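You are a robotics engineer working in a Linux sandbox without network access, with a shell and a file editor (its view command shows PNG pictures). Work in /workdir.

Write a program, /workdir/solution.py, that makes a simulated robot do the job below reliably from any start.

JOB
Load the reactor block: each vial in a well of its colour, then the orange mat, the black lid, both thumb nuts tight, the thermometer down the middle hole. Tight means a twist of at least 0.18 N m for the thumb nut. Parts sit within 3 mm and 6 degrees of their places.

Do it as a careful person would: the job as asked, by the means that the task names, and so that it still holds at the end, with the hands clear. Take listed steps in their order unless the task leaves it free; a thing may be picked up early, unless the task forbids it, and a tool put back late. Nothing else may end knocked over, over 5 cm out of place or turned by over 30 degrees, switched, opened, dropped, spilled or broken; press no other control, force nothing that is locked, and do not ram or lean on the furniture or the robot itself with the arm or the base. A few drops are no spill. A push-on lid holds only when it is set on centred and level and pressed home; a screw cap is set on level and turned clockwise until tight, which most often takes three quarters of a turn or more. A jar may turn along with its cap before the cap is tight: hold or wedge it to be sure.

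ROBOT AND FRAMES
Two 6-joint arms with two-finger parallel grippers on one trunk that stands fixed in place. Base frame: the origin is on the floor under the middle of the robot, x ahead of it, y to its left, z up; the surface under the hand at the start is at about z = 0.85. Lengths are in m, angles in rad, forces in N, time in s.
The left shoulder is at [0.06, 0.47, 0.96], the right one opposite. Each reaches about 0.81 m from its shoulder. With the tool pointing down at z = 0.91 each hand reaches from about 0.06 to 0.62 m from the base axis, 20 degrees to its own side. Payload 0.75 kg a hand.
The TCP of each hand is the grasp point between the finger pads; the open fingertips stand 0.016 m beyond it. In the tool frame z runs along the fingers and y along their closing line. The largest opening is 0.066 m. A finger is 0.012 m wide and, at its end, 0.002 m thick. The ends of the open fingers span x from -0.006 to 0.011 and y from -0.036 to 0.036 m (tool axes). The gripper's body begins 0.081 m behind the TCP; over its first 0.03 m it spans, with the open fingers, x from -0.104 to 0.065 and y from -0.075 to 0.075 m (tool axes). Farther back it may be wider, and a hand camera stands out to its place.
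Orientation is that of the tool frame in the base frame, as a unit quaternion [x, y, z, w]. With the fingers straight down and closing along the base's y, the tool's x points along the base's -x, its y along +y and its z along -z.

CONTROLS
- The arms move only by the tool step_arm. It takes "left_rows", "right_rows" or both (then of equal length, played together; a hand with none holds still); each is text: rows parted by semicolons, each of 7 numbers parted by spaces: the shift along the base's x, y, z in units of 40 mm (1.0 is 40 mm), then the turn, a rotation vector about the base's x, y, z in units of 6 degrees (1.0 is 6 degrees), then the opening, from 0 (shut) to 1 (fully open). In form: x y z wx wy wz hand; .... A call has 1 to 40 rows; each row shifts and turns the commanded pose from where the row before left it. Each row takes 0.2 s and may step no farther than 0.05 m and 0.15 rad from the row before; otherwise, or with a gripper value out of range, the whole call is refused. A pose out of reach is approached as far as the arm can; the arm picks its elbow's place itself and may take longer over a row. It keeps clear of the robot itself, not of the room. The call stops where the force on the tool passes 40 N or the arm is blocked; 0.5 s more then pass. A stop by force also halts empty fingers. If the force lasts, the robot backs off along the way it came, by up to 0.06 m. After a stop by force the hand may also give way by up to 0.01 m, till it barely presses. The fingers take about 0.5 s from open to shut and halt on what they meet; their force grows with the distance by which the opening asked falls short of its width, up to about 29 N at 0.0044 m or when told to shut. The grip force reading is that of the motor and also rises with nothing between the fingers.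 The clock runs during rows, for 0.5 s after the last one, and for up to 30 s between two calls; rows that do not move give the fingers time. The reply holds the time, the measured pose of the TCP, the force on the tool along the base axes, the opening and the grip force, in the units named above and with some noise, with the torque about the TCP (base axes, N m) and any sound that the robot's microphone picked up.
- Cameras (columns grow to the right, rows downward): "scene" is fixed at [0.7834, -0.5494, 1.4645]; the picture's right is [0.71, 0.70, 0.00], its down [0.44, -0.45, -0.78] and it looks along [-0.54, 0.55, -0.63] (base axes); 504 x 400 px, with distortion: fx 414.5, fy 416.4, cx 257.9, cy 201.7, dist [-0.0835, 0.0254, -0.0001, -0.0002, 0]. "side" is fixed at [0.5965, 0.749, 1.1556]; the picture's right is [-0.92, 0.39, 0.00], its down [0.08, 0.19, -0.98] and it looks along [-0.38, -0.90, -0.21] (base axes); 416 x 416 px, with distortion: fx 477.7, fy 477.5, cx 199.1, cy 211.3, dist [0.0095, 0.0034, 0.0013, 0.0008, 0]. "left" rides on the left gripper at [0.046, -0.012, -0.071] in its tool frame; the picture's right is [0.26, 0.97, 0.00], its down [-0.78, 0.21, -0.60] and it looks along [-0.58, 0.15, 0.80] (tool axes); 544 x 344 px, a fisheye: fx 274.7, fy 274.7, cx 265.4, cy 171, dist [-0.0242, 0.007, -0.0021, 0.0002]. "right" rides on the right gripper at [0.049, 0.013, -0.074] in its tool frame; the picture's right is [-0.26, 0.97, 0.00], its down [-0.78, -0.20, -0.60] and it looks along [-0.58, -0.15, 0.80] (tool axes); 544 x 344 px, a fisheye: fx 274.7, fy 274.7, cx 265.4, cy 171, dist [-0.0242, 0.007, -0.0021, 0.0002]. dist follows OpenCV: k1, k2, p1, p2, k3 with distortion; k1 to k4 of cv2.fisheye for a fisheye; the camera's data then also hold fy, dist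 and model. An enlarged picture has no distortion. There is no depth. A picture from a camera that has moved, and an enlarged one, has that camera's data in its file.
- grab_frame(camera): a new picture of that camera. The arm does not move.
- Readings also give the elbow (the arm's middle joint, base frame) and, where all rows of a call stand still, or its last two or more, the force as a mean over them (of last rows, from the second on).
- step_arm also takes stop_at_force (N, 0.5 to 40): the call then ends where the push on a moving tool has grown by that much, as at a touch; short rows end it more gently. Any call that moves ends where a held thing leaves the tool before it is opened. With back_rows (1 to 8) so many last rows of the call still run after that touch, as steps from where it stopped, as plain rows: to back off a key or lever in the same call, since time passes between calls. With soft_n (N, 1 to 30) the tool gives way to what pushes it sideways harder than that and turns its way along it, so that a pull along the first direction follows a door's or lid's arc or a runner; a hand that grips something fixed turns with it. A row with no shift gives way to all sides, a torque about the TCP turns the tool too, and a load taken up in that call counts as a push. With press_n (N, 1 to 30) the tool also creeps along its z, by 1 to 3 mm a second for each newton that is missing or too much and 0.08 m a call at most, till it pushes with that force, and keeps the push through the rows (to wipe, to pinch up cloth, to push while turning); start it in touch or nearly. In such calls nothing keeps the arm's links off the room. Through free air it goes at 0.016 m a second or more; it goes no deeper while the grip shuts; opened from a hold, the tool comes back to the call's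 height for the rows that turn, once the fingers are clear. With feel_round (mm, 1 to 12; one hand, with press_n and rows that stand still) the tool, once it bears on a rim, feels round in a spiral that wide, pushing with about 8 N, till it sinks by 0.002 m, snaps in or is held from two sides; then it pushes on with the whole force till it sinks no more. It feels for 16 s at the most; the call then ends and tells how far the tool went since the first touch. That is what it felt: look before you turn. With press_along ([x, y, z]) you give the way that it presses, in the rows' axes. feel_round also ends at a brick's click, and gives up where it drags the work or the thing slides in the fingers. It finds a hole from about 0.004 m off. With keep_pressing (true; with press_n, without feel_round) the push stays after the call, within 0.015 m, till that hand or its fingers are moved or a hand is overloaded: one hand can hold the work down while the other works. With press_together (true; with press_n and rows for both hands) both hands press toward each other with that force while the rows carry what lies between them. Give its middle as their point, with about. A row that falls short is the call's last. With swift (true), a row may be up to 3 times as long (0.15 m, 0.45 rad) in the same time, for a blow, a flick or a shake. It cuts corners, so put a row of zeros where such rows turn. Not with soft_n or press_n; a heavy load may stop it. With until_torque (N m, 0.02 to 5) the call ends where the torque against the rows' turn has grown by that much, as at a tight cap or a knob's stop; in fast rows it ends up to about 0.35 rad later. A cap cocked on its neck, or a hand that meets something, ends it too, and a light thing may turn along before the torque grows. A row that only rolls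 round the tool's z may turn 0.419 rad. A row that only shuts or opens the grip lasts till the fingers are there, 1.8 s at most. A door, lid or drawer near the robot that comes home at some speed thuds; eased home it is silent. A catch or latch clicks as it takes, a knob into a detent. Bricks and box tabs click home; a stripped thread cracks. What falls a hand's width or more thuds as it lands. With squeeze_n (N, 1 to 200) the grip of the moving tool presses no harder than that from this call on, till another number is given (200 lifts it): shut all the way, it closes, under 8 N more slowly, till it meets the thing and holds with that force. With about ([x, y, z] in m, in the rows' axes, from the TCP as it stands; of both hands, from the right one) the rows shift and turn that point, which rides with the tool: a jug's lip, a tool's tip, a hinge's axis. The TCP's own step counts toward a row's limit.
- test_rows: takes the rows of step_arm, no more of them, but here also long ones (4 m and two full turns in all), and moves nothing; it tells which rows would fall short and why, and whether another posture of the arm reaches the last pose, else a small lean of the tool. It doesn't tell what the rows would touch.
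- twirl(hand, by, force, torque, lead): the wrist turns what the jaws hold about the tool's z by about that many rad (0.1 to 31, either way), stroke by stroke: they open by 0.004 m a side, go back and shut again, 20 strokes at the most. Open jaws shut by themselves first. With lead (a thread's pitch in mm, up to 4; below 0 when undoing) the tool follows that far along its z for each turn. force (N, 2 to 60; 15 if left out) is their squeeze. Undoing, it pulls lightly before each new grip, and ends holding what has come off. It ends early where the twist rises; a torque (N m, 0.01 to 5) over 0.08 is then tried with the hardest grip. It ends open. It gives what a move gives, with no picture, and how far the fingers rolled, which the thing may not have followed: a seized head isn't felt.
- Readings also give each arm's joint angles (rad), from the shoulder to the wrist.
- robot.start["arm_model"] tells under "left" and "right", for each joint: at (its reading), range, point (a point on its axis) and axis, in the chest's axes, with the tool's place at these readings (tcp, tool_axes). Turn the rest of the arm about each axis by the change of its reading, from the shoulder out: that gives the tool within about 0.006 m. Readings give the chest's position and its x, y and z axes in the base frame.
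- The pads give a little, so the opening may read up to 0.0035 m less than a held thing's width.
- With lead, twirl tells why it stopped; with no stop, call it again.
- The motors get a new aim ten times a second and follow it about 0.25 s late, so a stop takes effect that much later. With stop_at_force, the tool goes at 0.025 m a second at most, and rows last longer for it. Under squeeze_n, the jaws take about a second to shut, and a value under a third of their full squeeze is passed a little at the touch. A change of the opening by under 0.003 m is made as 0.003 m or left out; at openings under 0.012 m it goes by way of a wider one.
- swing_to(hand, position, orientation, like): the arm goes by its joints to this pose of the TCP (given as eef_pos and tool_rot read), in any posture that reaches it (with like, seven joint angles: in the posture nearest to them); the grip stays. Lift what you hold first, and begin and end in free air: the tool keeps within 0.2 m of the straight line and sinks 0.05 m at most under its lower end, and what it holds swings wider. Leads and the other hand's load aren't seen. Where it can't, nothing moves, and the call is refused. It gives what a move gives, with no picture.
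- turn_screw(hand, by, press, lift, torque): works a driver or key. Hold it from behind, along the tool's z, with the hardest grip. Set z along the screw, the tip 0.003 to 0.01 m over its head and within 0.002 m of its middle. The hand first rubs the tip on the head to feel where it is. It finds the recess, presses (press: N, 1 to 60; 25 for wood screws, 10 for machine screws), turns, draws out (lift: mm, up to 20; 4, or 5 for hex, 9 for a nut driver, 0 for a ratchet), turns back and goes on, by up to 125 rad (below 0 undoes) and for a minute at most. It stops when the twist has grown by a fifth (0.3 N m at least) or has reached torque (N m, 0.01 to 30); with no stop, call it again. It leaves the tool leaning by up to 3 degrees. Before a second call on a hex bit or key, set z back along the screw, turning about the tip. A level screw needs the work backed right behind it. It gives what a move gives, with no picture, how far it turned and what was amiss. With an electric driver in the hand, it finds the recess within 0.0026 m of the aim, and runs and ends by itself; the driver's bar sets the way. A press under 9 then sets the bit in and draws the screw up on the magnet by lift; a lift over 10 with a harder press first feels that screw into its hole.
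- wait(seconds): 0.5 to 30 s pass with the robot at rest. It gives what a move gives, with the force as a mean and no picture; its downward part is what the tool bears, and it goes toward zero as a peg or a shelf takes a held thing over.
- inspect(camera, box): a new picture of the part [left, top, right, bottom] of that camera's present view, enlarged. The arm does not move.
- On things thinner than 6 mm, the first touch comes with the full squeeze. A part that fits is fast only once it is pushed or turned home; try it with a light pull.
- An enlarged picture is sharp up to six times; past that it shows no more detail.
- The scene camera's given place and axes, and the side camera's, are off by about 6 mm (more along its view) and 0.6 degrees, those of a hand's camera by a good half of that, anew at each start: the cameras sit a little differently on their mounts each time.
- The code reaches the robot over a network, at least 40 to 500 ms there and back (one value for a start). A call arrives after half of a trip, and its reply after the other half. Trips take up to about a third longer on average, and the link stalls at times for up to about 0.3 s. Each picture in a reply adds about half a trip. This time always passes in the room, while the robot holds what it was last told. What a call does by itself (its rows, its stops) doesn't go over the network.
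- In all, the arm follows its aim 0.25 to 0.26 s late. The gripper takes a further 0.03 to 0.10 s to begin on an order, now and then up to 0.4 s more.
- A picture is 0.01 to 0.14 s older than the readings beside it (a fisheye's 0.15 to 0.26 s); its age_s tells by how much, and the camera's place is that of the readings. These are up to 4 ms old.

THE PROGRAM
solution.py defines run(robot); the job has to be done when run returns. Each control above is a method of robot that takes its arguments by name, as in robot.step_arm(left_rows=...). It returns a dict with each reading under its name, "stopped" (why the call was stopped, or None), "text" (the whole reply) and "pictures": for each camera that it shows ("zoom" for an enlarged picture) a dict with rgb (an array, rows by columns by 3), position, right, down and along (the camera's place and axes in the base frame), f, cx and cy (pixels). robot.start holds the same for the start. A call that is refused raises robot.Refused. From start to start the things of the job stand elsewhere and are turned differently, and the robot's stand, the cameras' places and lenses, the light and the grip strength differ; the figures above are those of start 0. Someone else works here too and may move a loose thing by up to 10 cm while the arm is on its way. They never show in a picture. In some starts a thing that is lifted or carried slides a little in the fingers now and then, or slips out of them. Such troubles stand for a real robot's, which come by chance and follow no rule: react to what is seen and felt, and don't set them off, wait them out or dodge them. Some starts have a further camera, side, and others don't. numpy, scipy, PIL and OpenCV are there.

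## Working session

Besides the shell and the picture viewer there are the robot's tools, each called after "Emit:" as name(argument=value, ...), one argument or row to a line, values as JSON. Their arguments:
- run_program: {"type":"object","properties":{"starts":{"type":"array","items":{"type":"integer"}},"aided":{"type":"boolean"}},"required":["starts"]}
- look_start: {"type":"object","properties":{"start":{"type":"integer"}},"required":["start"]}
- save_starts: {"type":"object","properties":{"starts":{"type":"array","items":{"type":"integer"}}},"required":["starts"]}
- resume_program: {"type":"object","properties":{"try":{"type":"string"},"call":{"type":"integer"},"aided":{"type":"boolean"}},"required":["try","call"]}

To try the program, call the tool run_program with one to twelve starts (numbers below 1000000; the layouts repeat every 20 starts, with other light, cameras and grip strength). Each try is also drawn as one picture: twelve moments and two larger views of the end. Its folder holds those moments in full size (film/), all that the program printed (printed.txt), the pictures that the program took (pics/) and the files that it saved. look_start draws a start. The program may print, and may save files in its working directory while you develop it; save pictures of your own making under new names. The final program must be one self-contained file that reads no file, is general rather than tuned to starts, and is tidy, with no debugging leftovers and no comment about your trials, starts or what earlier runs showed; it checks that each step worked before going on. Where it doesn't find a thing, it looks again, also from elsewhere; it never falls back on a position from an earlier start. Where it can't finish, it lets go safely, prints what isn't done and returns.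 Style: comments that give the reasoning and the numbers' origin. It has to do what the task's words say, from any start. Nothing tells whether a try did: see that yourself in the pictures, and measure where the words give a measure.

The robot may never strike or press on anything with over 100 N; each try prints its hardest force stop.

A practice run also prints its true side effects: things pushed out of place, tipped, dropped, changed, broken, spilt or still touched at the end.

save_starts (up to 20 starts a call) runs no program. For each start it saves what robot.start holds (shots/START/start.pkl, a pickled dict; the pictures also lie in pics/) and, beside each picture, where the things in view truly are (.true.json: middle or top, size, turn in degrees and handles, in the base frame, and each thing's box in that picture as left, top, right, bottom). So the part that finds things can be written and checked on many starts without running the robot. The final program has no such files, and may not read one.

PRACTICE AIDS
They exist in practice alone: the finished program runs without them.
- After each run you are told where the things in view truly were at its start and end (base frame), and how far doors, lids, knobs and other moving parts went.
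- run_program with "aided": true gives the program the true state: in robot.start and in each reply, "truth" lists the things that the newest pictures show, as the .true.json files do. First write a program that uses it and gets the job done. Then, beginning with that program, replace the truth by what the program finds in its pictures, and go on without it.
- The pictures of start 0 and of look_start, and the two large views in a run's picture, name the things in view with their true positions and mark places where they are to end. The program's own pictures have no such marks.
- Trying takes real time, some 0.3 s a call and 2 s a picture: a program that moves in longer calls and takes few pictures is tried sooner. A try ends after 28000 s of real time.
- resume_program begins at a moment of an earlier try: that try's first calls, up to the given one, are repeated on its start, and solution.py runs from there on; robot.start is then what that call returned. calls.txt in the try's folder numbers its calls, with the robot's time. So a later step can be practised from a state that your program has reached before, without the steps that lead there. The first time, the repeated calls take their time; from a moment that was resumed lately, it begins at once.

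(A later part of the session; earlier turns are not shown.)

```bash
cd /workdir; ls; ls src dev runs; wc -l src/*
```

```text
dev
pics
runs
shots
solution.py
src
start0
v
dev:
a1.py
a2.py
a3.py
a4.py
a5.py
a6.py
a7.py
a8.py
a9.py
b1.py
b2.py
b3.py
b4.py
b5.py
b6.py
b7.py
b8.py
base.py
build.sh
c1.py
c2.py
c3.py
c4.py
c5.py
c6.py
c7.py
c8.py
c9.py
cal1.pkl
cal9.pkl
e1.py
e2.py
e3.py
e4.py
e5.py
e6.py
e7.py
e8.py
fake.py
lib.py
mont.py
montage.py
plot.py
tail.py
truth.py
vis0.py

runs:
002_start19
003_start0
004_start0
004_start15
004_start3
004_start8
005_start0
005_start13
005_start5
006_start0
006_start15
006_start3
006_start4
006_start8
007_start0
007_start15
007_start3
007_start4
008_start0
008_start13
008_start18
008_start5
009_start109
009_start131
009_start152
009_start173
009_start194
009_start21
009_start217
009_start238
009_start259
009_start44
009_start65
009_start86
010_start20
010_start24
010_start25
010_start26
010_start32
010_start33
010_start34
010_start37
010_start38
010_start39
011_start40
011_start46
011_start57
012_start43
012_start48
012_start60

src:
p1_arm.py
p2_vision.py
p3_calibrate.py
p4_things.py
p6_plan.py
p7_handle.py
p8_job.py
  337 src/p1_arm.py
  223 src/p2_vision.py
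  158 src/p3_calibrate.py
  170 src/p4_things.py
   87 src/p6_plan.py
  113 src/p7_handle.py
   54 src/p8_job.py
 1142 total
```

```bash
cd /workdir; cat src/p1_arm.py
```

```text
"""Loads the reactor block: vials, mat, lid, thumb nuts, thermometer."""
import copy
import itertools

import cv2
import numpy as np
from scipy import ndimage
from scipy.optimize import least_squares

MM = 0.001
DEG = np.pi / 180
X, Y, Z = np.eye(3)


class Trouble(Exception):
    """A step did not work out; the message says what was seen or felt."""


# ---------------------------------------------------------------- poses (4 x 4 matrices)

def pose(at=(0, 0, 0), turn=(0, 0, 0)):
    T = np.eye(4)
    T[:3, :3] = cv2.Rodrigues(np.array(turn, float))[0]
    T[:3, 3] = at
    return T


def turns(axis, angles):
    """A pose for each angle, turned that far about the unit axis."""
    K, angles = np.zeros((4, 4)), np.asarray(angles, float)[..., None, None]
    K[:3, :3] = np.cross(np.eye(3), axis)
    return np.eye(4) + np.sin(angles) * K + (1 - np.cos(angles)) * (K @ K)


def inverse(T):
    return np.linalg.inv(T)


def carry(T, points):
    return np.asarray(points) @ T[:3, :3].T + T[:3, 3]


def shifted(T, by):
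    return pose(by) @ T


def unit(v):
    return v / np.maximum(np.linalg.norm(v, axis=-1, keepdims=True), 1e-12)


def norm(v):
    return np.linalg.norm(v, axis=-1)


def turn_between(A, B):
    """The rotation vector, in base axes, that takes pose A's axes to B's."""
    return cv2.Rodrigues(B[:3, :3] @ A[:3, :3].T)[0].ravel()


def between(A, B, share):
    T = pose(turn=share * turn_between(A, B)) @ A
    T[:3, 3] = A[:3, 3] + share * (B[:3, 3] - A[:3, 3])
    return T


def tool_pose(at, heading, lean=0.0, roll=0.0):
    """Fingers down, the camera looking toward `heading`; `lean` swings the tips that way."""
    return pose(at, heading * Z) @ pose(turn=roll * X) @ pose(turn=(np.pi - lean) * Y)


def from_quaternion(at, q):
    sine = norm(np.array(q[:3]))
    return pose(at, 2 * np.arctan2(sine, q[3]) * unit(np.array(q[:3])))


# ---------------------------------------------------------------- the arm

# Links as robot.start["arm_model"] gives them: upper arm with a 60 mm crank, forearm, hand.
AXES = (Z, Y, Y, Z, Y, Z)
LINKS = ((0, 0, 0), (0.0595, 0, 0.3), (0, 0, 0.2), (0, 0, 0.1), (0, 0, 0.105), (0, 0, 0.0947))
HAND_LENGTH = 0.1997
# Its joint ranges less a margin; the elbow also keeps 20 degrees off the stretched pose.
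JOINT_LOW = np.array([-2.9, -1.7, 0.5, -2.6, 0.25, -2.95])
JOINT_HIGH = np.array([2.9, 1.17, 2.9, 2.6, 2.13, 2.95])
# Rough link masses (kg) and their places: they only shape the sag, whose size is calibrated.
MASSES = ((0, (0, 0, 0)), (0.8, (0.03, 0, 0.15)), (0.35, (0, 0, 0.1)), (0.4, (0, 0, 0.05)),
          (0.15, (0, 0, 0.1)), (0.6, (-0.02, 0, 0.005)))
# Half the change of command that friction swallows when a joint reverses (rad, measured).
DEAD_BAND = np.array([2.5, 11.5, 9.0, 3.5, 3.5, 3.0]) * 1e-3
# Expected size of the arm's errors: 6 joint zeros (rad), sag of joints 2 to 5 (rad per N m),
# the stand's shift and tilt, the camera's shift and turn on its mount.
ERROR_SIZE = np.r_[[2 * DEG] * 6, 0.2 * DEG, 0.3 * DEG, 0.5 * DEG, 0.5 * DEG,
                   [2 * MM] * 3, [0.4 * DEG] * 2, [6 * MM] * 3, [0.4 * DEG] * 3]
FULL_OPENING = 66 * MM
TIP = 16 * MM  # the fingertips, beyond the TCP
PAD = np.array([3 * MM, 0, TIP - 2 * MM])  # the fingers slope inward, so they pinch here, with their tips
BENCH = 0.85
SAFE_HEIGHT = 0.96  # 2 cm over the tallest part, the thermometer in its tube


def finger_points(opening):
    """Points over each finger, in tool axes. They were measured in side views: the rows give
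    a height over the tip, x of the back and front, y of the inner and outer face."""
    cuts = MM * np.array([[0, -1.7, 8.3, 0, 1.6], [45, -18, 17, 4.5, 22.4], [62, -27, 28, 6.2, 28], [72, -25, 25, 7.2, 28]])
    up = np.arange(0, 73, 4) * MM
    back, front, inner, outer = (np.interp(up, cuts[:, 0], column) for column in cuts[:, 1:].T)
    finger = np.concatenate([np.c_[x, opening / 2 + y, TIP - up] for x in np.linspace(back, front, 4) for y in (inner, outer)])
    return np.array([finger, finger * [1, -1, 1]])


def hand_points(opening):
    """The fingers and the underside of the gripper's body: the rail with the camera, and the nose."""
    rail, nose = np.mgrid[-31:66:8, -78:79:13, -72:-71], np.mgrid[-104:-31:12, -52:53:13, -81:-80]
    return np.vstack([*finger_points(opening), MM * rail.reshape(3, -1).T, MM * nose.reshape(3, -1).T])


class Arm:
    """One arm. Poses are true ones: the readings corrected by the calibrated errors."""

    def __init__(self, robot, side):
        start = robot.start
        self.robot, self.side = robot, side
        self.shoulder = np.add(start["arm_model"][side]["point"][1], start["chest position"])
        self.errors = np.zeros(len(ERROR_SIZE))
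        self.reply, self.first_shot = start, start["pictures"][side]
        self.mount = inverse(self.read_pose()) @ camera_pose(self.first_shot)
        self.q = self.solve(self.read_pose())
        self.aim = self.solve(tool_pose(start[side + "_eef_pos"], 0))
        self.slack = np.zeros(6)  # how far into its dead band each joint's command lies
        self.opening = FULL_OPENING
        self.load, self.held = None, None  # what it holds, and that thing's pose in the tool's axes

    def read(self, name):
        return np.array(self.reply[f"{self.side}_{name}"])

    def read_pose(self):
        return from_quaternion(self.read("eef_pos"), self.read("tool_rot"))

    def chain(self, q):
        """The frame of each joint, then the tool's."""
        frames, T = [], pose(self.shoulder)
        for axis, angle, link in zip(AXES, q, LINKS):
            T = T @ pose(turn=axis * angle)
            frames.append(T)
            T = T @ pose(link)
        return frames + [T]

    def solve(self, T):
        """Joint angles, elbow up, for poses of the ideal arm; NaN where it is too far."""
        d = T[..., :3, 3] - HAND_LENGTH * T[..., :3, 2] - self.shoulder
        upper, fore, span = np.hypot(0.0595, 0.3), 0.3, norm(d)
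        span = np.where((span < upper + fore) & (span > 0.05), span, np.nan)
        line = np.arctan2(norm(d[..., :2]), d[..., 2])
        q1 = np.arctan2(d[..., 1], d[..., 0])
        q2 = line - np.arccos((upper**2 + span**2 - fore**2) / (2 * upper * span)) - np.arctan2(0.0595, 0.3)
        pitch = line + np.arccos((fore**2 + span**2 - upper**2) / (2 * fore * span))
        W = turns(Y, -pitch) @ turns(Z, -q1) @ T
        return np.stack([q1, q2, pitch - q2, np.arctan2(W[..., 1, 2], W[..., 0, 2]),
                         np.arccos(np.clip(W[..., 2, 2], -1, 1)), np.arctan2(W[..., 2, 1], -W[..., 2, 0])], -1)

    def sag(self, q, errors):
        """True minus read joint angles: wrong zeros, and flex under the links' weight."""
        frames = np.array(self.chain(q)[:6])
        mass = np.array([m for m, _ in MASSES])
        moment = mass[:, None] * [carry(F, c) for F, (_, c) in zip(frames, MASSES)]
        lever = np.cumsum(moment[::-1], 0)[::-1] - np.cumsum(mass[::-1])[::-1, None] * frames[:, :3, 3]
        axes = np.einsum("kij,kj->ki", frames[:, :3, :3], AXES)
        torque = 9.81 * (lever[:, 0] * axes[:, 1] - lever[:, 1] * axes[:, 0])
        return errors[:6] + np.r_[0, errors[6:10], 0] * torque

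    def stand(self, errors):
        return pose(self.shoulder + errors[10:13], [*errors[13:15], 0]) @ pose(-self.shoulder)

    def tool_at(self, q, errors=None):
        errors = self.errors if errors is None else errors
        return self.stand(errors) @ self.chain(q + self.sag(q, errors))[-1]

    def camera_in_tool(self, errors=None):
        errors = self.errors if errors is None else errors
        return shifted(self.mount, errors[15:18]) @ pose(turn=errors[18:21])

    @property
    def tool(self):
        return self.tool_at(self.q)

    def joints_for(self, T):
        """The joint readings at which the tool truly has pose T."""
        true = self.solve(inverse(self.stand(self.errors)) @ T)
        if np.isnan(true).any():
            return true
        return true - self.sag(true - self.errors[:6], self.errors)

    def room(self, T):
        """How far (rad) the joints stay within their ranges at these poses; below 0 if they don't."""
        q = self.solve(inverse(self.stand(self.errors)) @ T) - self.errors[:6]
        return np.nan_to_num(np.minimum(q - JOINT_LOW, JOINT_HIGH - q).min(-1), nan=-1)

    def bearing(self, point):
        return np.arctan2(point[1] - self.shoulder[1], point[0] - self.shoulder[0])

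    # ---- moving

    def send(self, aims, **options):
        """Commands a list of joint angles, one to a row, and reads where the arm has got to."""
        poses = [self.chain(q)[-1] for q in [self.aim, *aims]]
        rows = []
        for A, B in zip(poses, poses[1:]):
            step, turn = B[:3, 3] - A[:3, 3], turn_between(A, B)
            parts = int(max(norm(step) / 0.049, norm(turn) / 0.147)) + 1  # the limits of a row
            row = [*step / parts / 0.04, *turn / parts / (6 * DEG), self.opening / FULL_OPENING]
            rows += [" ".join(f"{v:.5f}" for v in row)] * parts
        for first in range(0, len(rows), 40):
            self.reply = self.robot.step_arm(**{self.side + "_rows": ";".join(rows[first:first + 40])}, **options)
            if self.reply["stopped"]:
                self.take_up()
                if "stop_at_force" in options or "until_torque" in options:
                    return
                raise Trouble(f"the {self.side} arm stopped: {self.reply['stopped']}")
        q = self.solve(self.read_pose())
        self.slack = np.clip(self.slack + aims[-1] - self.aim - (q - self.q), -DEAD_BAND, DEAD_BAND)
        self.aim, self.q = aims[-1], q

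    def take_up(self):
        """After a move that the robot ended by itself, the command is taken to lie where it stands."""
        q = self.solve(self.read_pose())
        self.aim, self.q, self.slack = self.aim - self.slack + q - self.q, q, np.zeros(6)

    def follow(self, path, **options):
        """Moves through joint angles. Each joint's command leads by its dead band, and ends
        in the middle of that band, where the joint does not creep."""
        bias = self.aim - self.q - self.slack
        aims, lead, last = [], np.zeros(6), self.q
        for q in path:
            moves = abs(q - last) > 0.6e-3
            lead = np.where(moves, np.sign(q - last) * DEAD_BAND, lead)
            last = np.where(moves, q, last)
            aims.append(last + bias + lead)
        self.send(aims + [aims[-1]] * 2 + [last + bias], **options)
        self.slack = np.zeros(6)

    def rest(self):
        """Waits till the joints stand still; near full stretch they go on for seconds."""
        for _ in range(8):
            before = self.q
            self.send([self.aim])
            self.slack = np.zeros(6)
            if abs(self.q - before).max() < 1.5e-3:
                break

    def line(self, T, step=25 * MM, **options):
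        """Moves the tool straight to T, by `step` a row."""
        A = self.tool
        rows = int(max(norm(T[:3, 3] - A[:3, 3]) / step, norm(turn_between(A, T)) / 0.12)) + 1
        path = [self.joints_for(between(A, T, k / rows)) for k in range(1, rows + 1)]
        if np.isnan(path).any():
            raise Trouble("a place is out of reach")
        self.follow(path, **options)

    def lowest(self, T):
        """The height of the lowest point of the fingers and their load at pose T."""
        points = finger_points(self.opening).reshape(-1, 3)
        if self.load:
            points = np.vstack([points, carry(self.held, self.load.hull)])
        return carry(T, points)[:, 2].min()

    def over(self, T):
        """T raised to a safe height, with the tips swung outward if the arm is too short for that."""
        at = T[:3, 3]
        for lean in np.arange(0, 50, 4) * DEG:
            high = pose(at, lean * np.cross(unit((at - self.shoulder) * [1, 1, 0]), Z)) @ shifted(T, -at)
            high = shifted(high, max(SAFE_HEIGHT - self.lowest(high), 0) * Z)
            if self.room(high) > 0:
                return high
        raise Trouble("a place is out of reach")

    def swing(self, T):
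        """Goes to T over everything on the bench: up, across by the joints (which never leaves
        their ranges), and down."""
        if self.lowest(self.tool) < SAFE_HEIGHT - 5 * MM:
            self.line(self.over(self.tool))
        high = self.over(T)
        goal = self.joints_for(high)
        rows = int(max(abs(goal - self.q) / [0.07, 0.07, 0.09, 0.12, 0.12, 0.13])) + 1
        path = np.linspace(self.q, goal, rows + 1)[1:]
        for q in path[:-1]:  # where that way sags, the shoulder lifts
            tool = self.tool_at(q)
            q[1] -= max(SAFE_HEIGHT - self.lowest(tool), 0) / norm((tool[:3, 3] - self.shoulder)[:2])
        self.follow(path)
        if high[2, 3] > T[2, 3] + MM:
            self.line(T)

    def settle(self, T, point=PAD, within=0.3 * MM):
        """Brings a point of the tool to where it lies in pose T. The big joints stick too much
        for small steps, so the wrist makes those, and the shoulder any that go up or down."""
        for _ in range(6):
            here = carry(self.tool, point)
            miss = carry(T, point) - here
            if norm(miss[:2]) < within and abs(miss[2]) < MM:
                break
            if norm(miss) > 3 * MM or norm(turn_between(self.tool, T)) > 2 * DEG:
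                self.line(T)
                continue
            joints = [3, 4] if abs(miss[2]) < MM else [3, 4, 1]
            slope = np.array([carry(self.tool_at(self.q + 1e-3 * np.eye(6)[j]), point) - here for j in joints]).T / 1e-3
            q = self.q.copy()
            q[joints] += np.linalg.solve(slope[:len(joints)], miss[:len(joints)]).clip(-0.03, 0.03)
            self.follow([q, q])

    def lower(self, T, step=8 * MM):
        """Goes down to T. The joints are soft, so what is in the way shows as a lag, which it gives."""
        self.line(T, step)
        return carry(self.tool, PAD)[2] - carry(T, PAD)[2]

    def grip(self, opening, rows=2, **options):
        self.opening = opening
        self.send([self.aim] * rows, **options)

    def look(self, points=None):
        """A picture from the hand's camera: all its view, or enlarged to these points."""
        self.rest()
        if points is None:
            return Picture(self, self.robot.grab_frame(camera=self.side)["pictures"][self.side])
        whole = Picture(self, self.first_shot)
        size = np.array(whole.open.shape[::-1])
        uv = whole.project(points, self.tool @ self.camera_in_tool()).clip(0, size)
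        half = np.clip(np.ptp(uv, axis=0).max() / 2 + 15, 45, size.min() / 2)
        middle = np.clip((uv.min(0) + uv.max(0)) / 2, half, size - half)
        box = [int(v) for v in (*middle - half, *middle + half)]
        return Picture(self, self.robot.inspect(camera=self.side, box=box)["pictures"]["zoom"])


def camera_pose(shot):
    T = np.eye(4)
    T[:3] = np.c_[shot["right"], shot["down"], shot["along"], shot["position"]]
    U, _, V = np.linalg.svd(T[:3, :3])
    T[:3, :3] = U @ V
    return T
```

```bash
cd /workdir; cat src/p2_vision.py src/p3_calibrate.py
```

```text
# ---------------------------------------------------------------- pictures

# The patch of bench within the arms' reach, and the grid of its top views.
AREA_LOW, AREA_HIGH = np.array([0.17, -0.45]), np.array([0.70, 0.47])
GRID = np.stack(np.meshgrid(*[np.arange(a, b, MM) for a, b in zip(AREA_LOW, AREA_HIGH)], indexing="ij"), -1)
HUES = {"red": 0, "yellow": 45, "green": 132, "blue": 220, "purple": 272, "orange": 17}


def tint(colour):
    """A function of RGB values: how strongly they have this colour, about 0.5 for full paint."""
    def strength(rgb):
        r, g, b = np.moveaxis(rgb, -1, 0)
        chroma = (r - (g + b) / 2 + 0.866j * (g - b)) * np.exp(-1j * HUES[colour] * DEG)
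        return np.maximum(chroma.real - 2 * abs(chroma.imag), 0) / (np.maximum(np.maximum(r, g), b) + 25)
    return strength


def lightness(rgb):
    return 0.5 * np.log(rgb.sum(-1) + 40)


def vividness(rgb):
    return np.ptp(rgb, axis=-1) / (rgb.max(-1) + 25)


def darkness(rgb):
    return -lightness(rgb)


class Picture:
    """A hand camera's picture, whole (fisheye) or enlarged (pinhole)."""

    def __init__(self, arm, shot):
        self.arm = arm
        self.rgb = cv2.GaussianBlur(shot["rgb"].astype(np.float32), (0, 0), 0.6)
        self.f, self.middle = shot["f"], np.array([shot["cx"], shot["cy"]])
        self.lens = shot["dist"] if shot.get("model") == "fisheye" else None
        self.q = arm.solve(camera_pose(shot) @ inverse(arm.mount))
        self.opening = float(arm.read("gripper_width"))
        self.floor = 0.0  # what lies lower than this counts as hidden
        self.locate()

    def locate(self):
        """Works out from the arm's calibration where the camera was and what the fingers hide."""
        self.tool = self.arm.tool_at(self.q)
        self.camera = self.tool @ self.arm.camera_in_tool()
        self.eye = self.camera[:3, 3]
        self.open = np.ones(self.rgb.shape[:2], np.float32)
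        self.open = self.without(*(carry(self.tool, finger) for finger in finger_points(self.opening))).open
        if self.lens is not None:  # the lens leaves the corners black
            rows, columns = np.indices(self.open.shape)
            self.open *= np.hypot(columns - self.middle[0], rows - self.middle[1]) < 1.0 * self.f

    def without(self, *bodies, below=0.0):
        """This picture, less what these convex bodies (given as points) hide, and all below a height."""
        other = copy.copy(self)
        other.open, other.floor = self.open.copy(), below
        for points in bodies:
            outline = cv2.convexHull(np.int32(self.project(points).clip(-9999, 9999)))
            cv2.fillConvexPoly(other.open, outline, 0)
            cv2.polylines(other.open, [outline], True, 0, int(self.f / 150) + 1)
        return other

    def project(self, points, camera=None):
        P = carry(inverse(self.camera if camera is None else camera), points)
        x, y, z = P[..., 0], P[..., 1], P[..., 2]
        if self.lens is None:
            scale = 1 / np.maximum(z, 1e-3)
        else:
            r = np.sqrt(x * x + y * y) + 1e-9
            angle = np.arctan2(r, z)
            scale = angle * np.polyval([*self.lens[3::-1], 1], angle * angle) / r
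        return P[..., :2] * (self.f * scale)[..., None] + self.middle

    def sample(self, uv, layer=None):
        """The picture's colours (or another layer's values) at these places; 0 outside it."""
        flat = uv.reshape(-1, uv.shape[-2], 2).astype(np.float32)
        values = cv2.remap(self.rgb if layer is None else layer, flat, None, cv2.INTER_LINEAR)
        return values.reshape(uv.shape[:-1] + values.shape[2:])

    def shows(self, points):
        return (self.sample(self.project(points), self.open) > 0.99) & (points[..., 2] > self.floor)

    def from_above(self, height):
        """The level plane at this height on GRID, and where it is in view."""
        uv = self.project(np.dstack([GRID, np.full(GRID.shape[:2], height)]))
        return self.sample(uv), self.sample(uv, self.open) > 0.99

    def edges(self, points, along, outward, feature, reach):
        """Seeks the edge across each model point, within `reach` metres. With a feature, it is
        where that falls going outward; without, any change of colour. Gives its place, its normal,
        the size of a pixel there, and which points have an edge."""
        uv = self.project(points)
        normal = unit(self.project(points + 1e-4 * along) - uv) @ [[0, 1], [-1, 0]]
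        normal *= np.sign(np.sum(normal * (self.project(points + 1e-4 * outward) - uv), 1))[:, None]
        pixel = norm(points - self.eye) / self.f
        width = max(reach / np.median(pixel), 2.0)
        steps = np.arange(-int(2 * width) - 3, int(2 * width) + 4) / 2
        across = uv[:, None] + steps[:, None] * normal[:, None]
        rgb = self.sample(across)
        if feature:
            level = feature(rgb)
            rise = level[:, :-4] - level[:, 4:]
        else:
            rise = norm(rgb[:, :-4] - rgb[:, 4:]) / (rgb[:, 2:-2].sum(-1) + 60)
        steps, rows = steps[2:-2], np.arange(len(uv))
        peak = 1 + np.argmax((rise * np.exp(-0.5 * (steps / width) ** 2))[:, 1:-1], 1)
        before, top, after = (rise[rows, peak + k] for k in (-1, 0, 1))
        offset = steps[peak] + np.clip(0.25 * (after - before) / np.maximum(2 * top - before - after, 1e-6), -0.5, 0.5)
        found = uv + offset[:, None] * normal
        return found, normal, pixel, top > (0.03 if feature else 0.012)


# ---------------------------------------------------------------- fitting outlines to edges
# An outline is a function of the eye's place in the thing's axes. It gives a list of
# (curve, feature); a curve's rows hold a point, the direction along it and the one outward.

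def circle(radius, z=0.0, centre=(0, 0), count=24):
    angle = np.arange(count) * 2 * np.pi / count
    out = np.c_[np.cos(angle), np.sin(angle), 0 * angle]
    return np.c_[radius * out + [*centre, z], np.cross(Z, out), out]


def segment(a, b, outward, count=10):
    share = (np.arange(count)[:, None] + 0.5) / count
    return np.c_[a + share * np.subtract(b, a), np.tile(np.r_[np.subtract(b, a), outward], (count, 1))]


def near_arc(eye, radius, z, outward, count=36):
    """The part of a circle round the z axis that faces the eye; `outward` is up or down."""
    curve = circle(radius, z, count=count)
    curve = curve[np.sum(curve[:, 6:8] * unit(eye[:2] - curve[:, :2]), 1) > 0.25]
    curve[:, 6:] = outward * Z
    return curve


def flanks(eye, radius, low, high, count=12):
    """The two straight edges that the eye sees of a cylinder round the z axis."""
    half = np.arccos(min(radius / norm(eye[:2]), 1))
    out = [np.array([np.cos(a), np.sin(a), 0]) for a in np.arctan2(eye[1], eye[0]) + np.array([-half, half])]
    return np.vstack([segment(radius * o + low * Z, radius * o + high * Z, o, count) for o in out])


def fit(outline, guess, pictures, spread, reaches=(3 * MM, 1.5 * MM, 0.7 * MM), hidden=True):
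    """The pose near `guess` at which the outline lies on the pictures' edges, and the share
    of its visible points that do. `spread` is how far off the guess may be in the thing's own
    axes: three shifts, three turns."""
    x, stiffness = np.zeros(6), np.diag(1 / np.square(spread))
    for reach in reaches:
        T = guess @ pose(x[:3], x[3:])
        found, in_view = [], 0
        for picture in pictures:
            for curve, feature in outline(carry(inverse(T), picture.eye)):
                if hidden and len(curve):
                    curve = curve[picture.shows(carry(T, curve[:, :3]))]
                if len(curve):
                    uv, normal, pixel, ok = picture.edges(carry(T, curve[:, :3]), curve[:, 3:6] @ T[:3, :3].T,
                                                          curve[:, 6:] @ T[:3, :3].T, feature, reach)
                    found.append((picture, curve[ok, :3], uv[ok], normal[ok], pixel[ok]))
                    in_view += len(curve)
        if sum(len(f[1]) for f in found) < 8:
            return T, 0.0
        pixel = np.concatenate([f[4] for f in found])
        # An edge is good to a third of a pixel plus 0.1 mm, or 0.3 mm between views. Neighbours
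        # err alike, so a picture's points count as twenty independent ones at most.
        noise = (0.1 * MM if len(pictures) == 1 else 0.3 * MM) + pixel / 3
        worth = min(1, 20 * len(pictures) / len(pixel)) / noise**2

        def misses(v):
            T = guess @ pose(v[:3], v[3:])
            return pixel * np.concatenate([np.sum((p.project(carry(T, P)) - uv) * n, 1) for p, P, uv, n, _ in found])

        miss = misses(x)
        slope = np.array([misses(x + 1e-5 * e) - miss for e in np.eye(6)]).T / 1e-5
        step = np.zeros(6)
        for slack in (1, 0.5, 0.25, 0.15, 0.1):
            weight = worth / (1 + ((miss + slope @ step) / np.maximum(slack * reach, noise)) ** 2)
            step = -np.linalg.solve(slope.T * weight @ slope + stiffness, slope.T * weight @ miss + stiffness @ x)
        x = x + step
    return guess @ pose(x[:3], x[3:]), np.sum(abs(miss + slope @ step) < 2 * noise) / max(in_view, 16)


# ---------------------------------------------------------------- finding round things in top views

def ring_mean(level, inner, outer):
    """At each cell of a top view, the mean over the ring between these radii (mm)."""
    size = int(outer) + 1
    r = np.hypot(*np.mgrid[-size:size + 1, -size:size + 1])
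    kernel = np.clip(outer - r + 0.5, 0, 1) * np.clip(r - inner + 0.5 + (inner == 0), 0, 1)
    return cv2.filter2D(level.astype(np.float32), -1, kernel / kernel.sum())


def peaks(score, least, apart=9, most=25):
    """The places (x, y) of the highest local maxima in a top view."""
    cells = np.argwhere((score > least) & (score == cv2.dilate(score, np.ones((2 * apart + 1,) * 2))))
    return GRID[tuple(cells[np.argsort(-score[tuple(cells.T)])[:most]].T)]


def match(pattern, spots, stretch=0.2):
    """Lays a plane pattern over the spots, letting it stretch a little. Gives the indices of
    the pattern's points that were met, and their spots."""
    a, b = pattern[:, :2] @ [1, 1j], spots @ [1, 1j]
    i, j = np.nonzero(np.triu(abs(a - a[:, None]) > 0.7 * abs(a - a[:, None]).max()))
    k, m = np.nonzero(b != b[:, None])
    ratio = (b[m] - b[k]) / (a[j] - a[i])[:, None]
    pair, other = np.nonzero(abs(abs(ratio) - 1) < stretch)
    if not len(pair):
        return [], []
    laid = b[k[other], None] + ratio[pair, other, None] * (a - a[i[pair], None])
    gaps = abs(laid[:, :, None] - b)
    best = gaps[np.argmin(np.minimum(gaps.min(2), 5 * MM).sum(1))]
    met = np.nonzero(best.min(1) < 5 * MM)[0]
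    return met, spots[best.argmin(1)[met]]


def level_pose(pattern, spots, height):
    """The level pose that takes the pattern's points nearest to the spots."""
    a, b = pattern[:, :2] @ [1, 1j], spots @ [1, 1j]
    turn = np.angle(np.vdot(a - a.mean(), b - b.mean()))
    middle = b.mean() - np.exp(1j * turn) * a.mean()
    return pose([middle.real, middle.imag, height], turn * Z)


# ---------------------------------------------------------------- calibrating the arms
# The readings are some degrees off, far too much for these fits. The block's ten rings and the
# rack's ten holes are exact grids on level faces, so views of them show each arm's errors.


class Grid:
    """Two rows of five round marks on a level face. Its pose is their middle, x along the rows."""

    pose = None

    def __init__(self):
        self.marks = self.pitch * np.array([[i, j, 0] for j in (-0.5, 0.5) for i in range(-2, 3)])

    def outline(self, eye):
        return [(np.vstack([circle(self.radius, 0, mark[:2], 20) for mark in self.marks]), self.feature)]

    def spot(self, picture):
        """The grid's pose, the marks that show and their places, if it is anywhere in the picture."""
        rgb, seen = picture.from_above(self.height)
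        level, r = self.feature(rgb), self.radius / MM
        score = ring_mean(level, self.inside / MM, r) - ring_mean(level, r + 1, r + 3)
        if self.inside:
            score = np.minimum(score, ring_mean(level, self.inside / MM, r) - ring_mean(level, 0, self.inside / MM - 1))
        else:  # the block's wells are dark too, but have coloured rims
            score *= ring_mean(vividness(rgb) > 0.25, 0, 25) < 0.1
        met, spots = match(self.marks, peaks(score * (ring_mean(seen, 0, r + 3) > 0.99), 0.14))
        if len(met) < 7 or np.ptp(self.marks[met, 0]) < np.ptp(self.marks[:, 0]):
            return None  # without both end columns, it could be a column off
        found = level_pose(self.marks[met], spots, self.height)
        return found, self.marks[met], picture.project(np.c_[spots, np.full(len(spots), self.height)])

    def search(self, pictures):
        """Finds the grid afresh. Gives the sightings that agree: (picture, grid, marks, places)."""
        found = [(picture, *spot) for picture in pictures if (spot := self.spot(picture))]
        if found:
            middles = np.array([T[:3, 3] for _, T, _, _ in found])
            T = found[np.argmin(norm(middles - middles[:, None]).sum(1))][1]
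            self.pose = T if T[:3, 0] @ self.lengthwise > 0 else T @ turns(Z, np.pi)
        return [(picture, self, marks * np.sign(T[:3, 0] @ self.pose[:3, 0]), uv)
                for picture, T, marks, uv in found if norm(T[:3, 3] - self.pose[:3, 3]) < 0.08]

    def trace(self, pictures):
        """The same, finer, by the marks' edges near where they are expected."""
        sightings = []
        for picture in pictures:
            marks = self.marks[picture.shows(carry(self.pose, self.marks))]
            if len(marks) >= 5:
                T, support = fit(self.outline, self.pose, [picture], [4 * MM] * 3 + [2 * DEG] * 3)
                if support > 0.6:
                    sightings.append((picture, self, marks, picture.project(carry(T, marks))))
        return sightings


def fingertip_outline(eye, opening=FULL_OPENING):
    """The last 25 mm of the open fingers as the hand's camera sees them; slopes as measured."""
    curves = []
    for side in (-1, 1):
        def corner(x, y, up):
            return np.array([x * MM, side * (opening / 2 + y * MM), TIP - up * MM])
        curves += [segment(corner(8.67, 2.53, 2), corner(12.97, 13.18, 25), [1, side, 0], 12),
                   segment(corner(7.3, 0, 0), corner(-0.7, 0, 0), [0, -side, 0], 6),
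                   segment(corner(-2.38, 0.2, 2), corner(-10.73, 2.5, 25), [0, -side, 0], 12)]
    return [(np.vstack(curves), darkness)]


def find_fingertips(pictures):
    """Where the corners of the open fingertips lie in the arm's camera, whose place on its mount
    may be over a centimetre off. In the mean of several pictures the fingers stand out sharp."""
    mean = copy.copy(pictures[0])
    mean.rgb = np.mean([p.rgb for p in pictures], 0)
    curve = fingertip_outline(None)[0][0]
    shifts = np.mgrid[-12:13, -12:13, -24:25:2].reshape(3, -1).T * MM @ mean.camera[:3, :3].T
    inside, outside = (mean.sample(mean.project(shifts[:, None] + carry(mean.tool, curve[:, :3] + d * unit(curve[:, 6:]))),
                                   darkness(mean.rgb)) for d in (-MM, MM))
    guess = shifted(mean.tool, shifts[np.argmax((inside - outside).sum(1))])
    T, support = fit(fingertip_outline, guess, [mean], [4 * MM] * 3 + [0.5 * DEG] * 3, (2 * MM, MM, MM), hidden=False)
    if support < 0.7:
        raise Trouble(f"the {mean.arm.side} camera doesn't show its fingertips")
    corners = np.array([[x * MM, side * FULL_OPENING / 2, TIP] for x in (-1.7, 8.3) for side in (-1, 1)])
    return mean, corners, mean.project(carry(T, corners))


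def adjust(arms, tips, sightings):
    """Finds the arms' errors and the grids' poses that best explain the fingertips' places and
    the sightings (picture, grid, marks, places). Gives each sighting's miss in pixels."""
    grids = list({id(s[1]): s[1] for s in sightings}.values())
    size = len(ERROR_SIZE)

    def unpack(x):
        errors = {arm: x[k * size:(k + 1) * size] * ERROR_SIZE for k, arm in enumerate(arms)}
        moves = x[len(arms) * size:].reshape(-1, 3)
        return errors, {g: g.pose @ pose([0.02 * m[0], 0.02 * m[1], 0], 0.1 * m[2] * Z) for g, m in zip(grids, moves)}

    cameras = {}

    def misses(x):
        errors, poses = unpack(x)
        out = []
        for picture, grid, marks, uv in sightings:
            key = (picture, errors[picture.arm].tobytes())
            if key not in cameras:
                cameras[key] = picture.arm.tool_at(picture.q, errors[picture.arm]) @ picture.arm.camera_in_tool(errors[picture.arm])
            out.append((picture.project(carry(poses[grid], marks), cameras[key]) - uv).ravel())
        return out + [4 * (p.project(corners, p.arm.camera_in_tool(errors[p.arm])) - uv).ravel() for p, corners, uv in tips]

    def cost(x):  # good to half a pixel; large misses count less than squared
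        miss = np.concatenate(misses(x)) / 0.5
        return np.r_[miss / (1 + miss**2 / 4) ** 0.25, x]

    x = least_squares(cost, np.concatenate([arm.errors / ERROR_SIZE for arm in arms] + [np.zeros(3 * len(grids))]),
                      diff_step=None, ftol=1e-3, max_nfev=25).x
    left_over = [np.sqrt(np.mean(m**2)) for m in misses(x)[:len(sightings)]]
    errors, poses = unpack(x)
    for arm in arms:
        arm.errors = errors[arm]
    for grid in grids:
        grid.pose = poses[grid]
    return np.array(left_over)


def calibrate(arms, grids, pictures):
    """Calibrates both arms from whole pictures taken with open fingers. True if they all agree."""
    tips = [find_fingertips([p for p in pictures if p.arm is arm]) for arm in arms]
    for method in (Grid.search, Grid.search, Grid.trace, Grid.trace):
        sightings = [found for grid in grids for found in method(grid, pictures)]
        if len({grid for _, grid, _, _ in sightings}) < len(grids):
            return False
        misses = adjust(arms, tips, sightings)
        for picture in pictures:
            picture.locate()
    good = [(p.arm, g) for (p, g, _, _), miss in zip(sightings, misses) if miss < 0.8]
    note("cal", [[good.count((a, g)) for g in grids] for a in arms], np.round(np.sort(misses)[-3:], 2), round(np.median(misses), 2))  # DEV
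    return all(sum(a is arm for a, _ in good) >= 6 for arm in arms) and len(good) > 0.85 * len(sightings)


# Views for the survey, as the right arm takes them (the left one mirrors them): at the grid on
# its own side or the other one, a shift from there, heading, lean, roll (degrees) and distance.
# They turn every joint widely, and between them they cover the bench.
SURVEY = [(0, (0, 0), 10, -15, 0, 0.32), (0, (0, 0), -40, 0, -15, 0.23), (0, (0, 0), 0, 10, 20, 0.21),
          (0, (0, 0), 60, 0, 0, 0.24), (0, (0, 0), 110, -10, -10, 0.26), (0, (0, 0), 40, 30, 0, 0.24),
          (0, (-0.1, 0.14), 20, -20, 0, 0.26), (0, (0.1, 0.14), 10, -5, 0, 0.27),
          (1, (0, 0), 15, 0, 20, 0.3), (1, (0, 0), 75, 5, 0, 0.3)]


def view_pose(arm, point, heading, lean, roll, distance):
    """A tool pose that shows the point just over the fingertips (20 degrees off the tool's axis).
    If that is out of reach, the view comes more and more from the arm's own side."""
    for give in np.linspace(0, 1, 11):
        T = tool_pose((0, 0, 0), heading + give * (arm.bearing(point) - heading),
                      lean + give * (35 * DEG - lean), roll * (1 - give))
        sight = arm.mount[:3, 3] + (distance + 0.15 * give) * np.array([-np.sin(20 * DEG), 0, np.cos(20 * DEG)])
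        T[:3, 3] = point - T[:3, :3] @ sight
        T[2, 3] += max(SAFE_HEIGHT + 0.02 - arm.lowest(T), 0)
        if arm.room(T) > 0.03:
            return T
    return None
```

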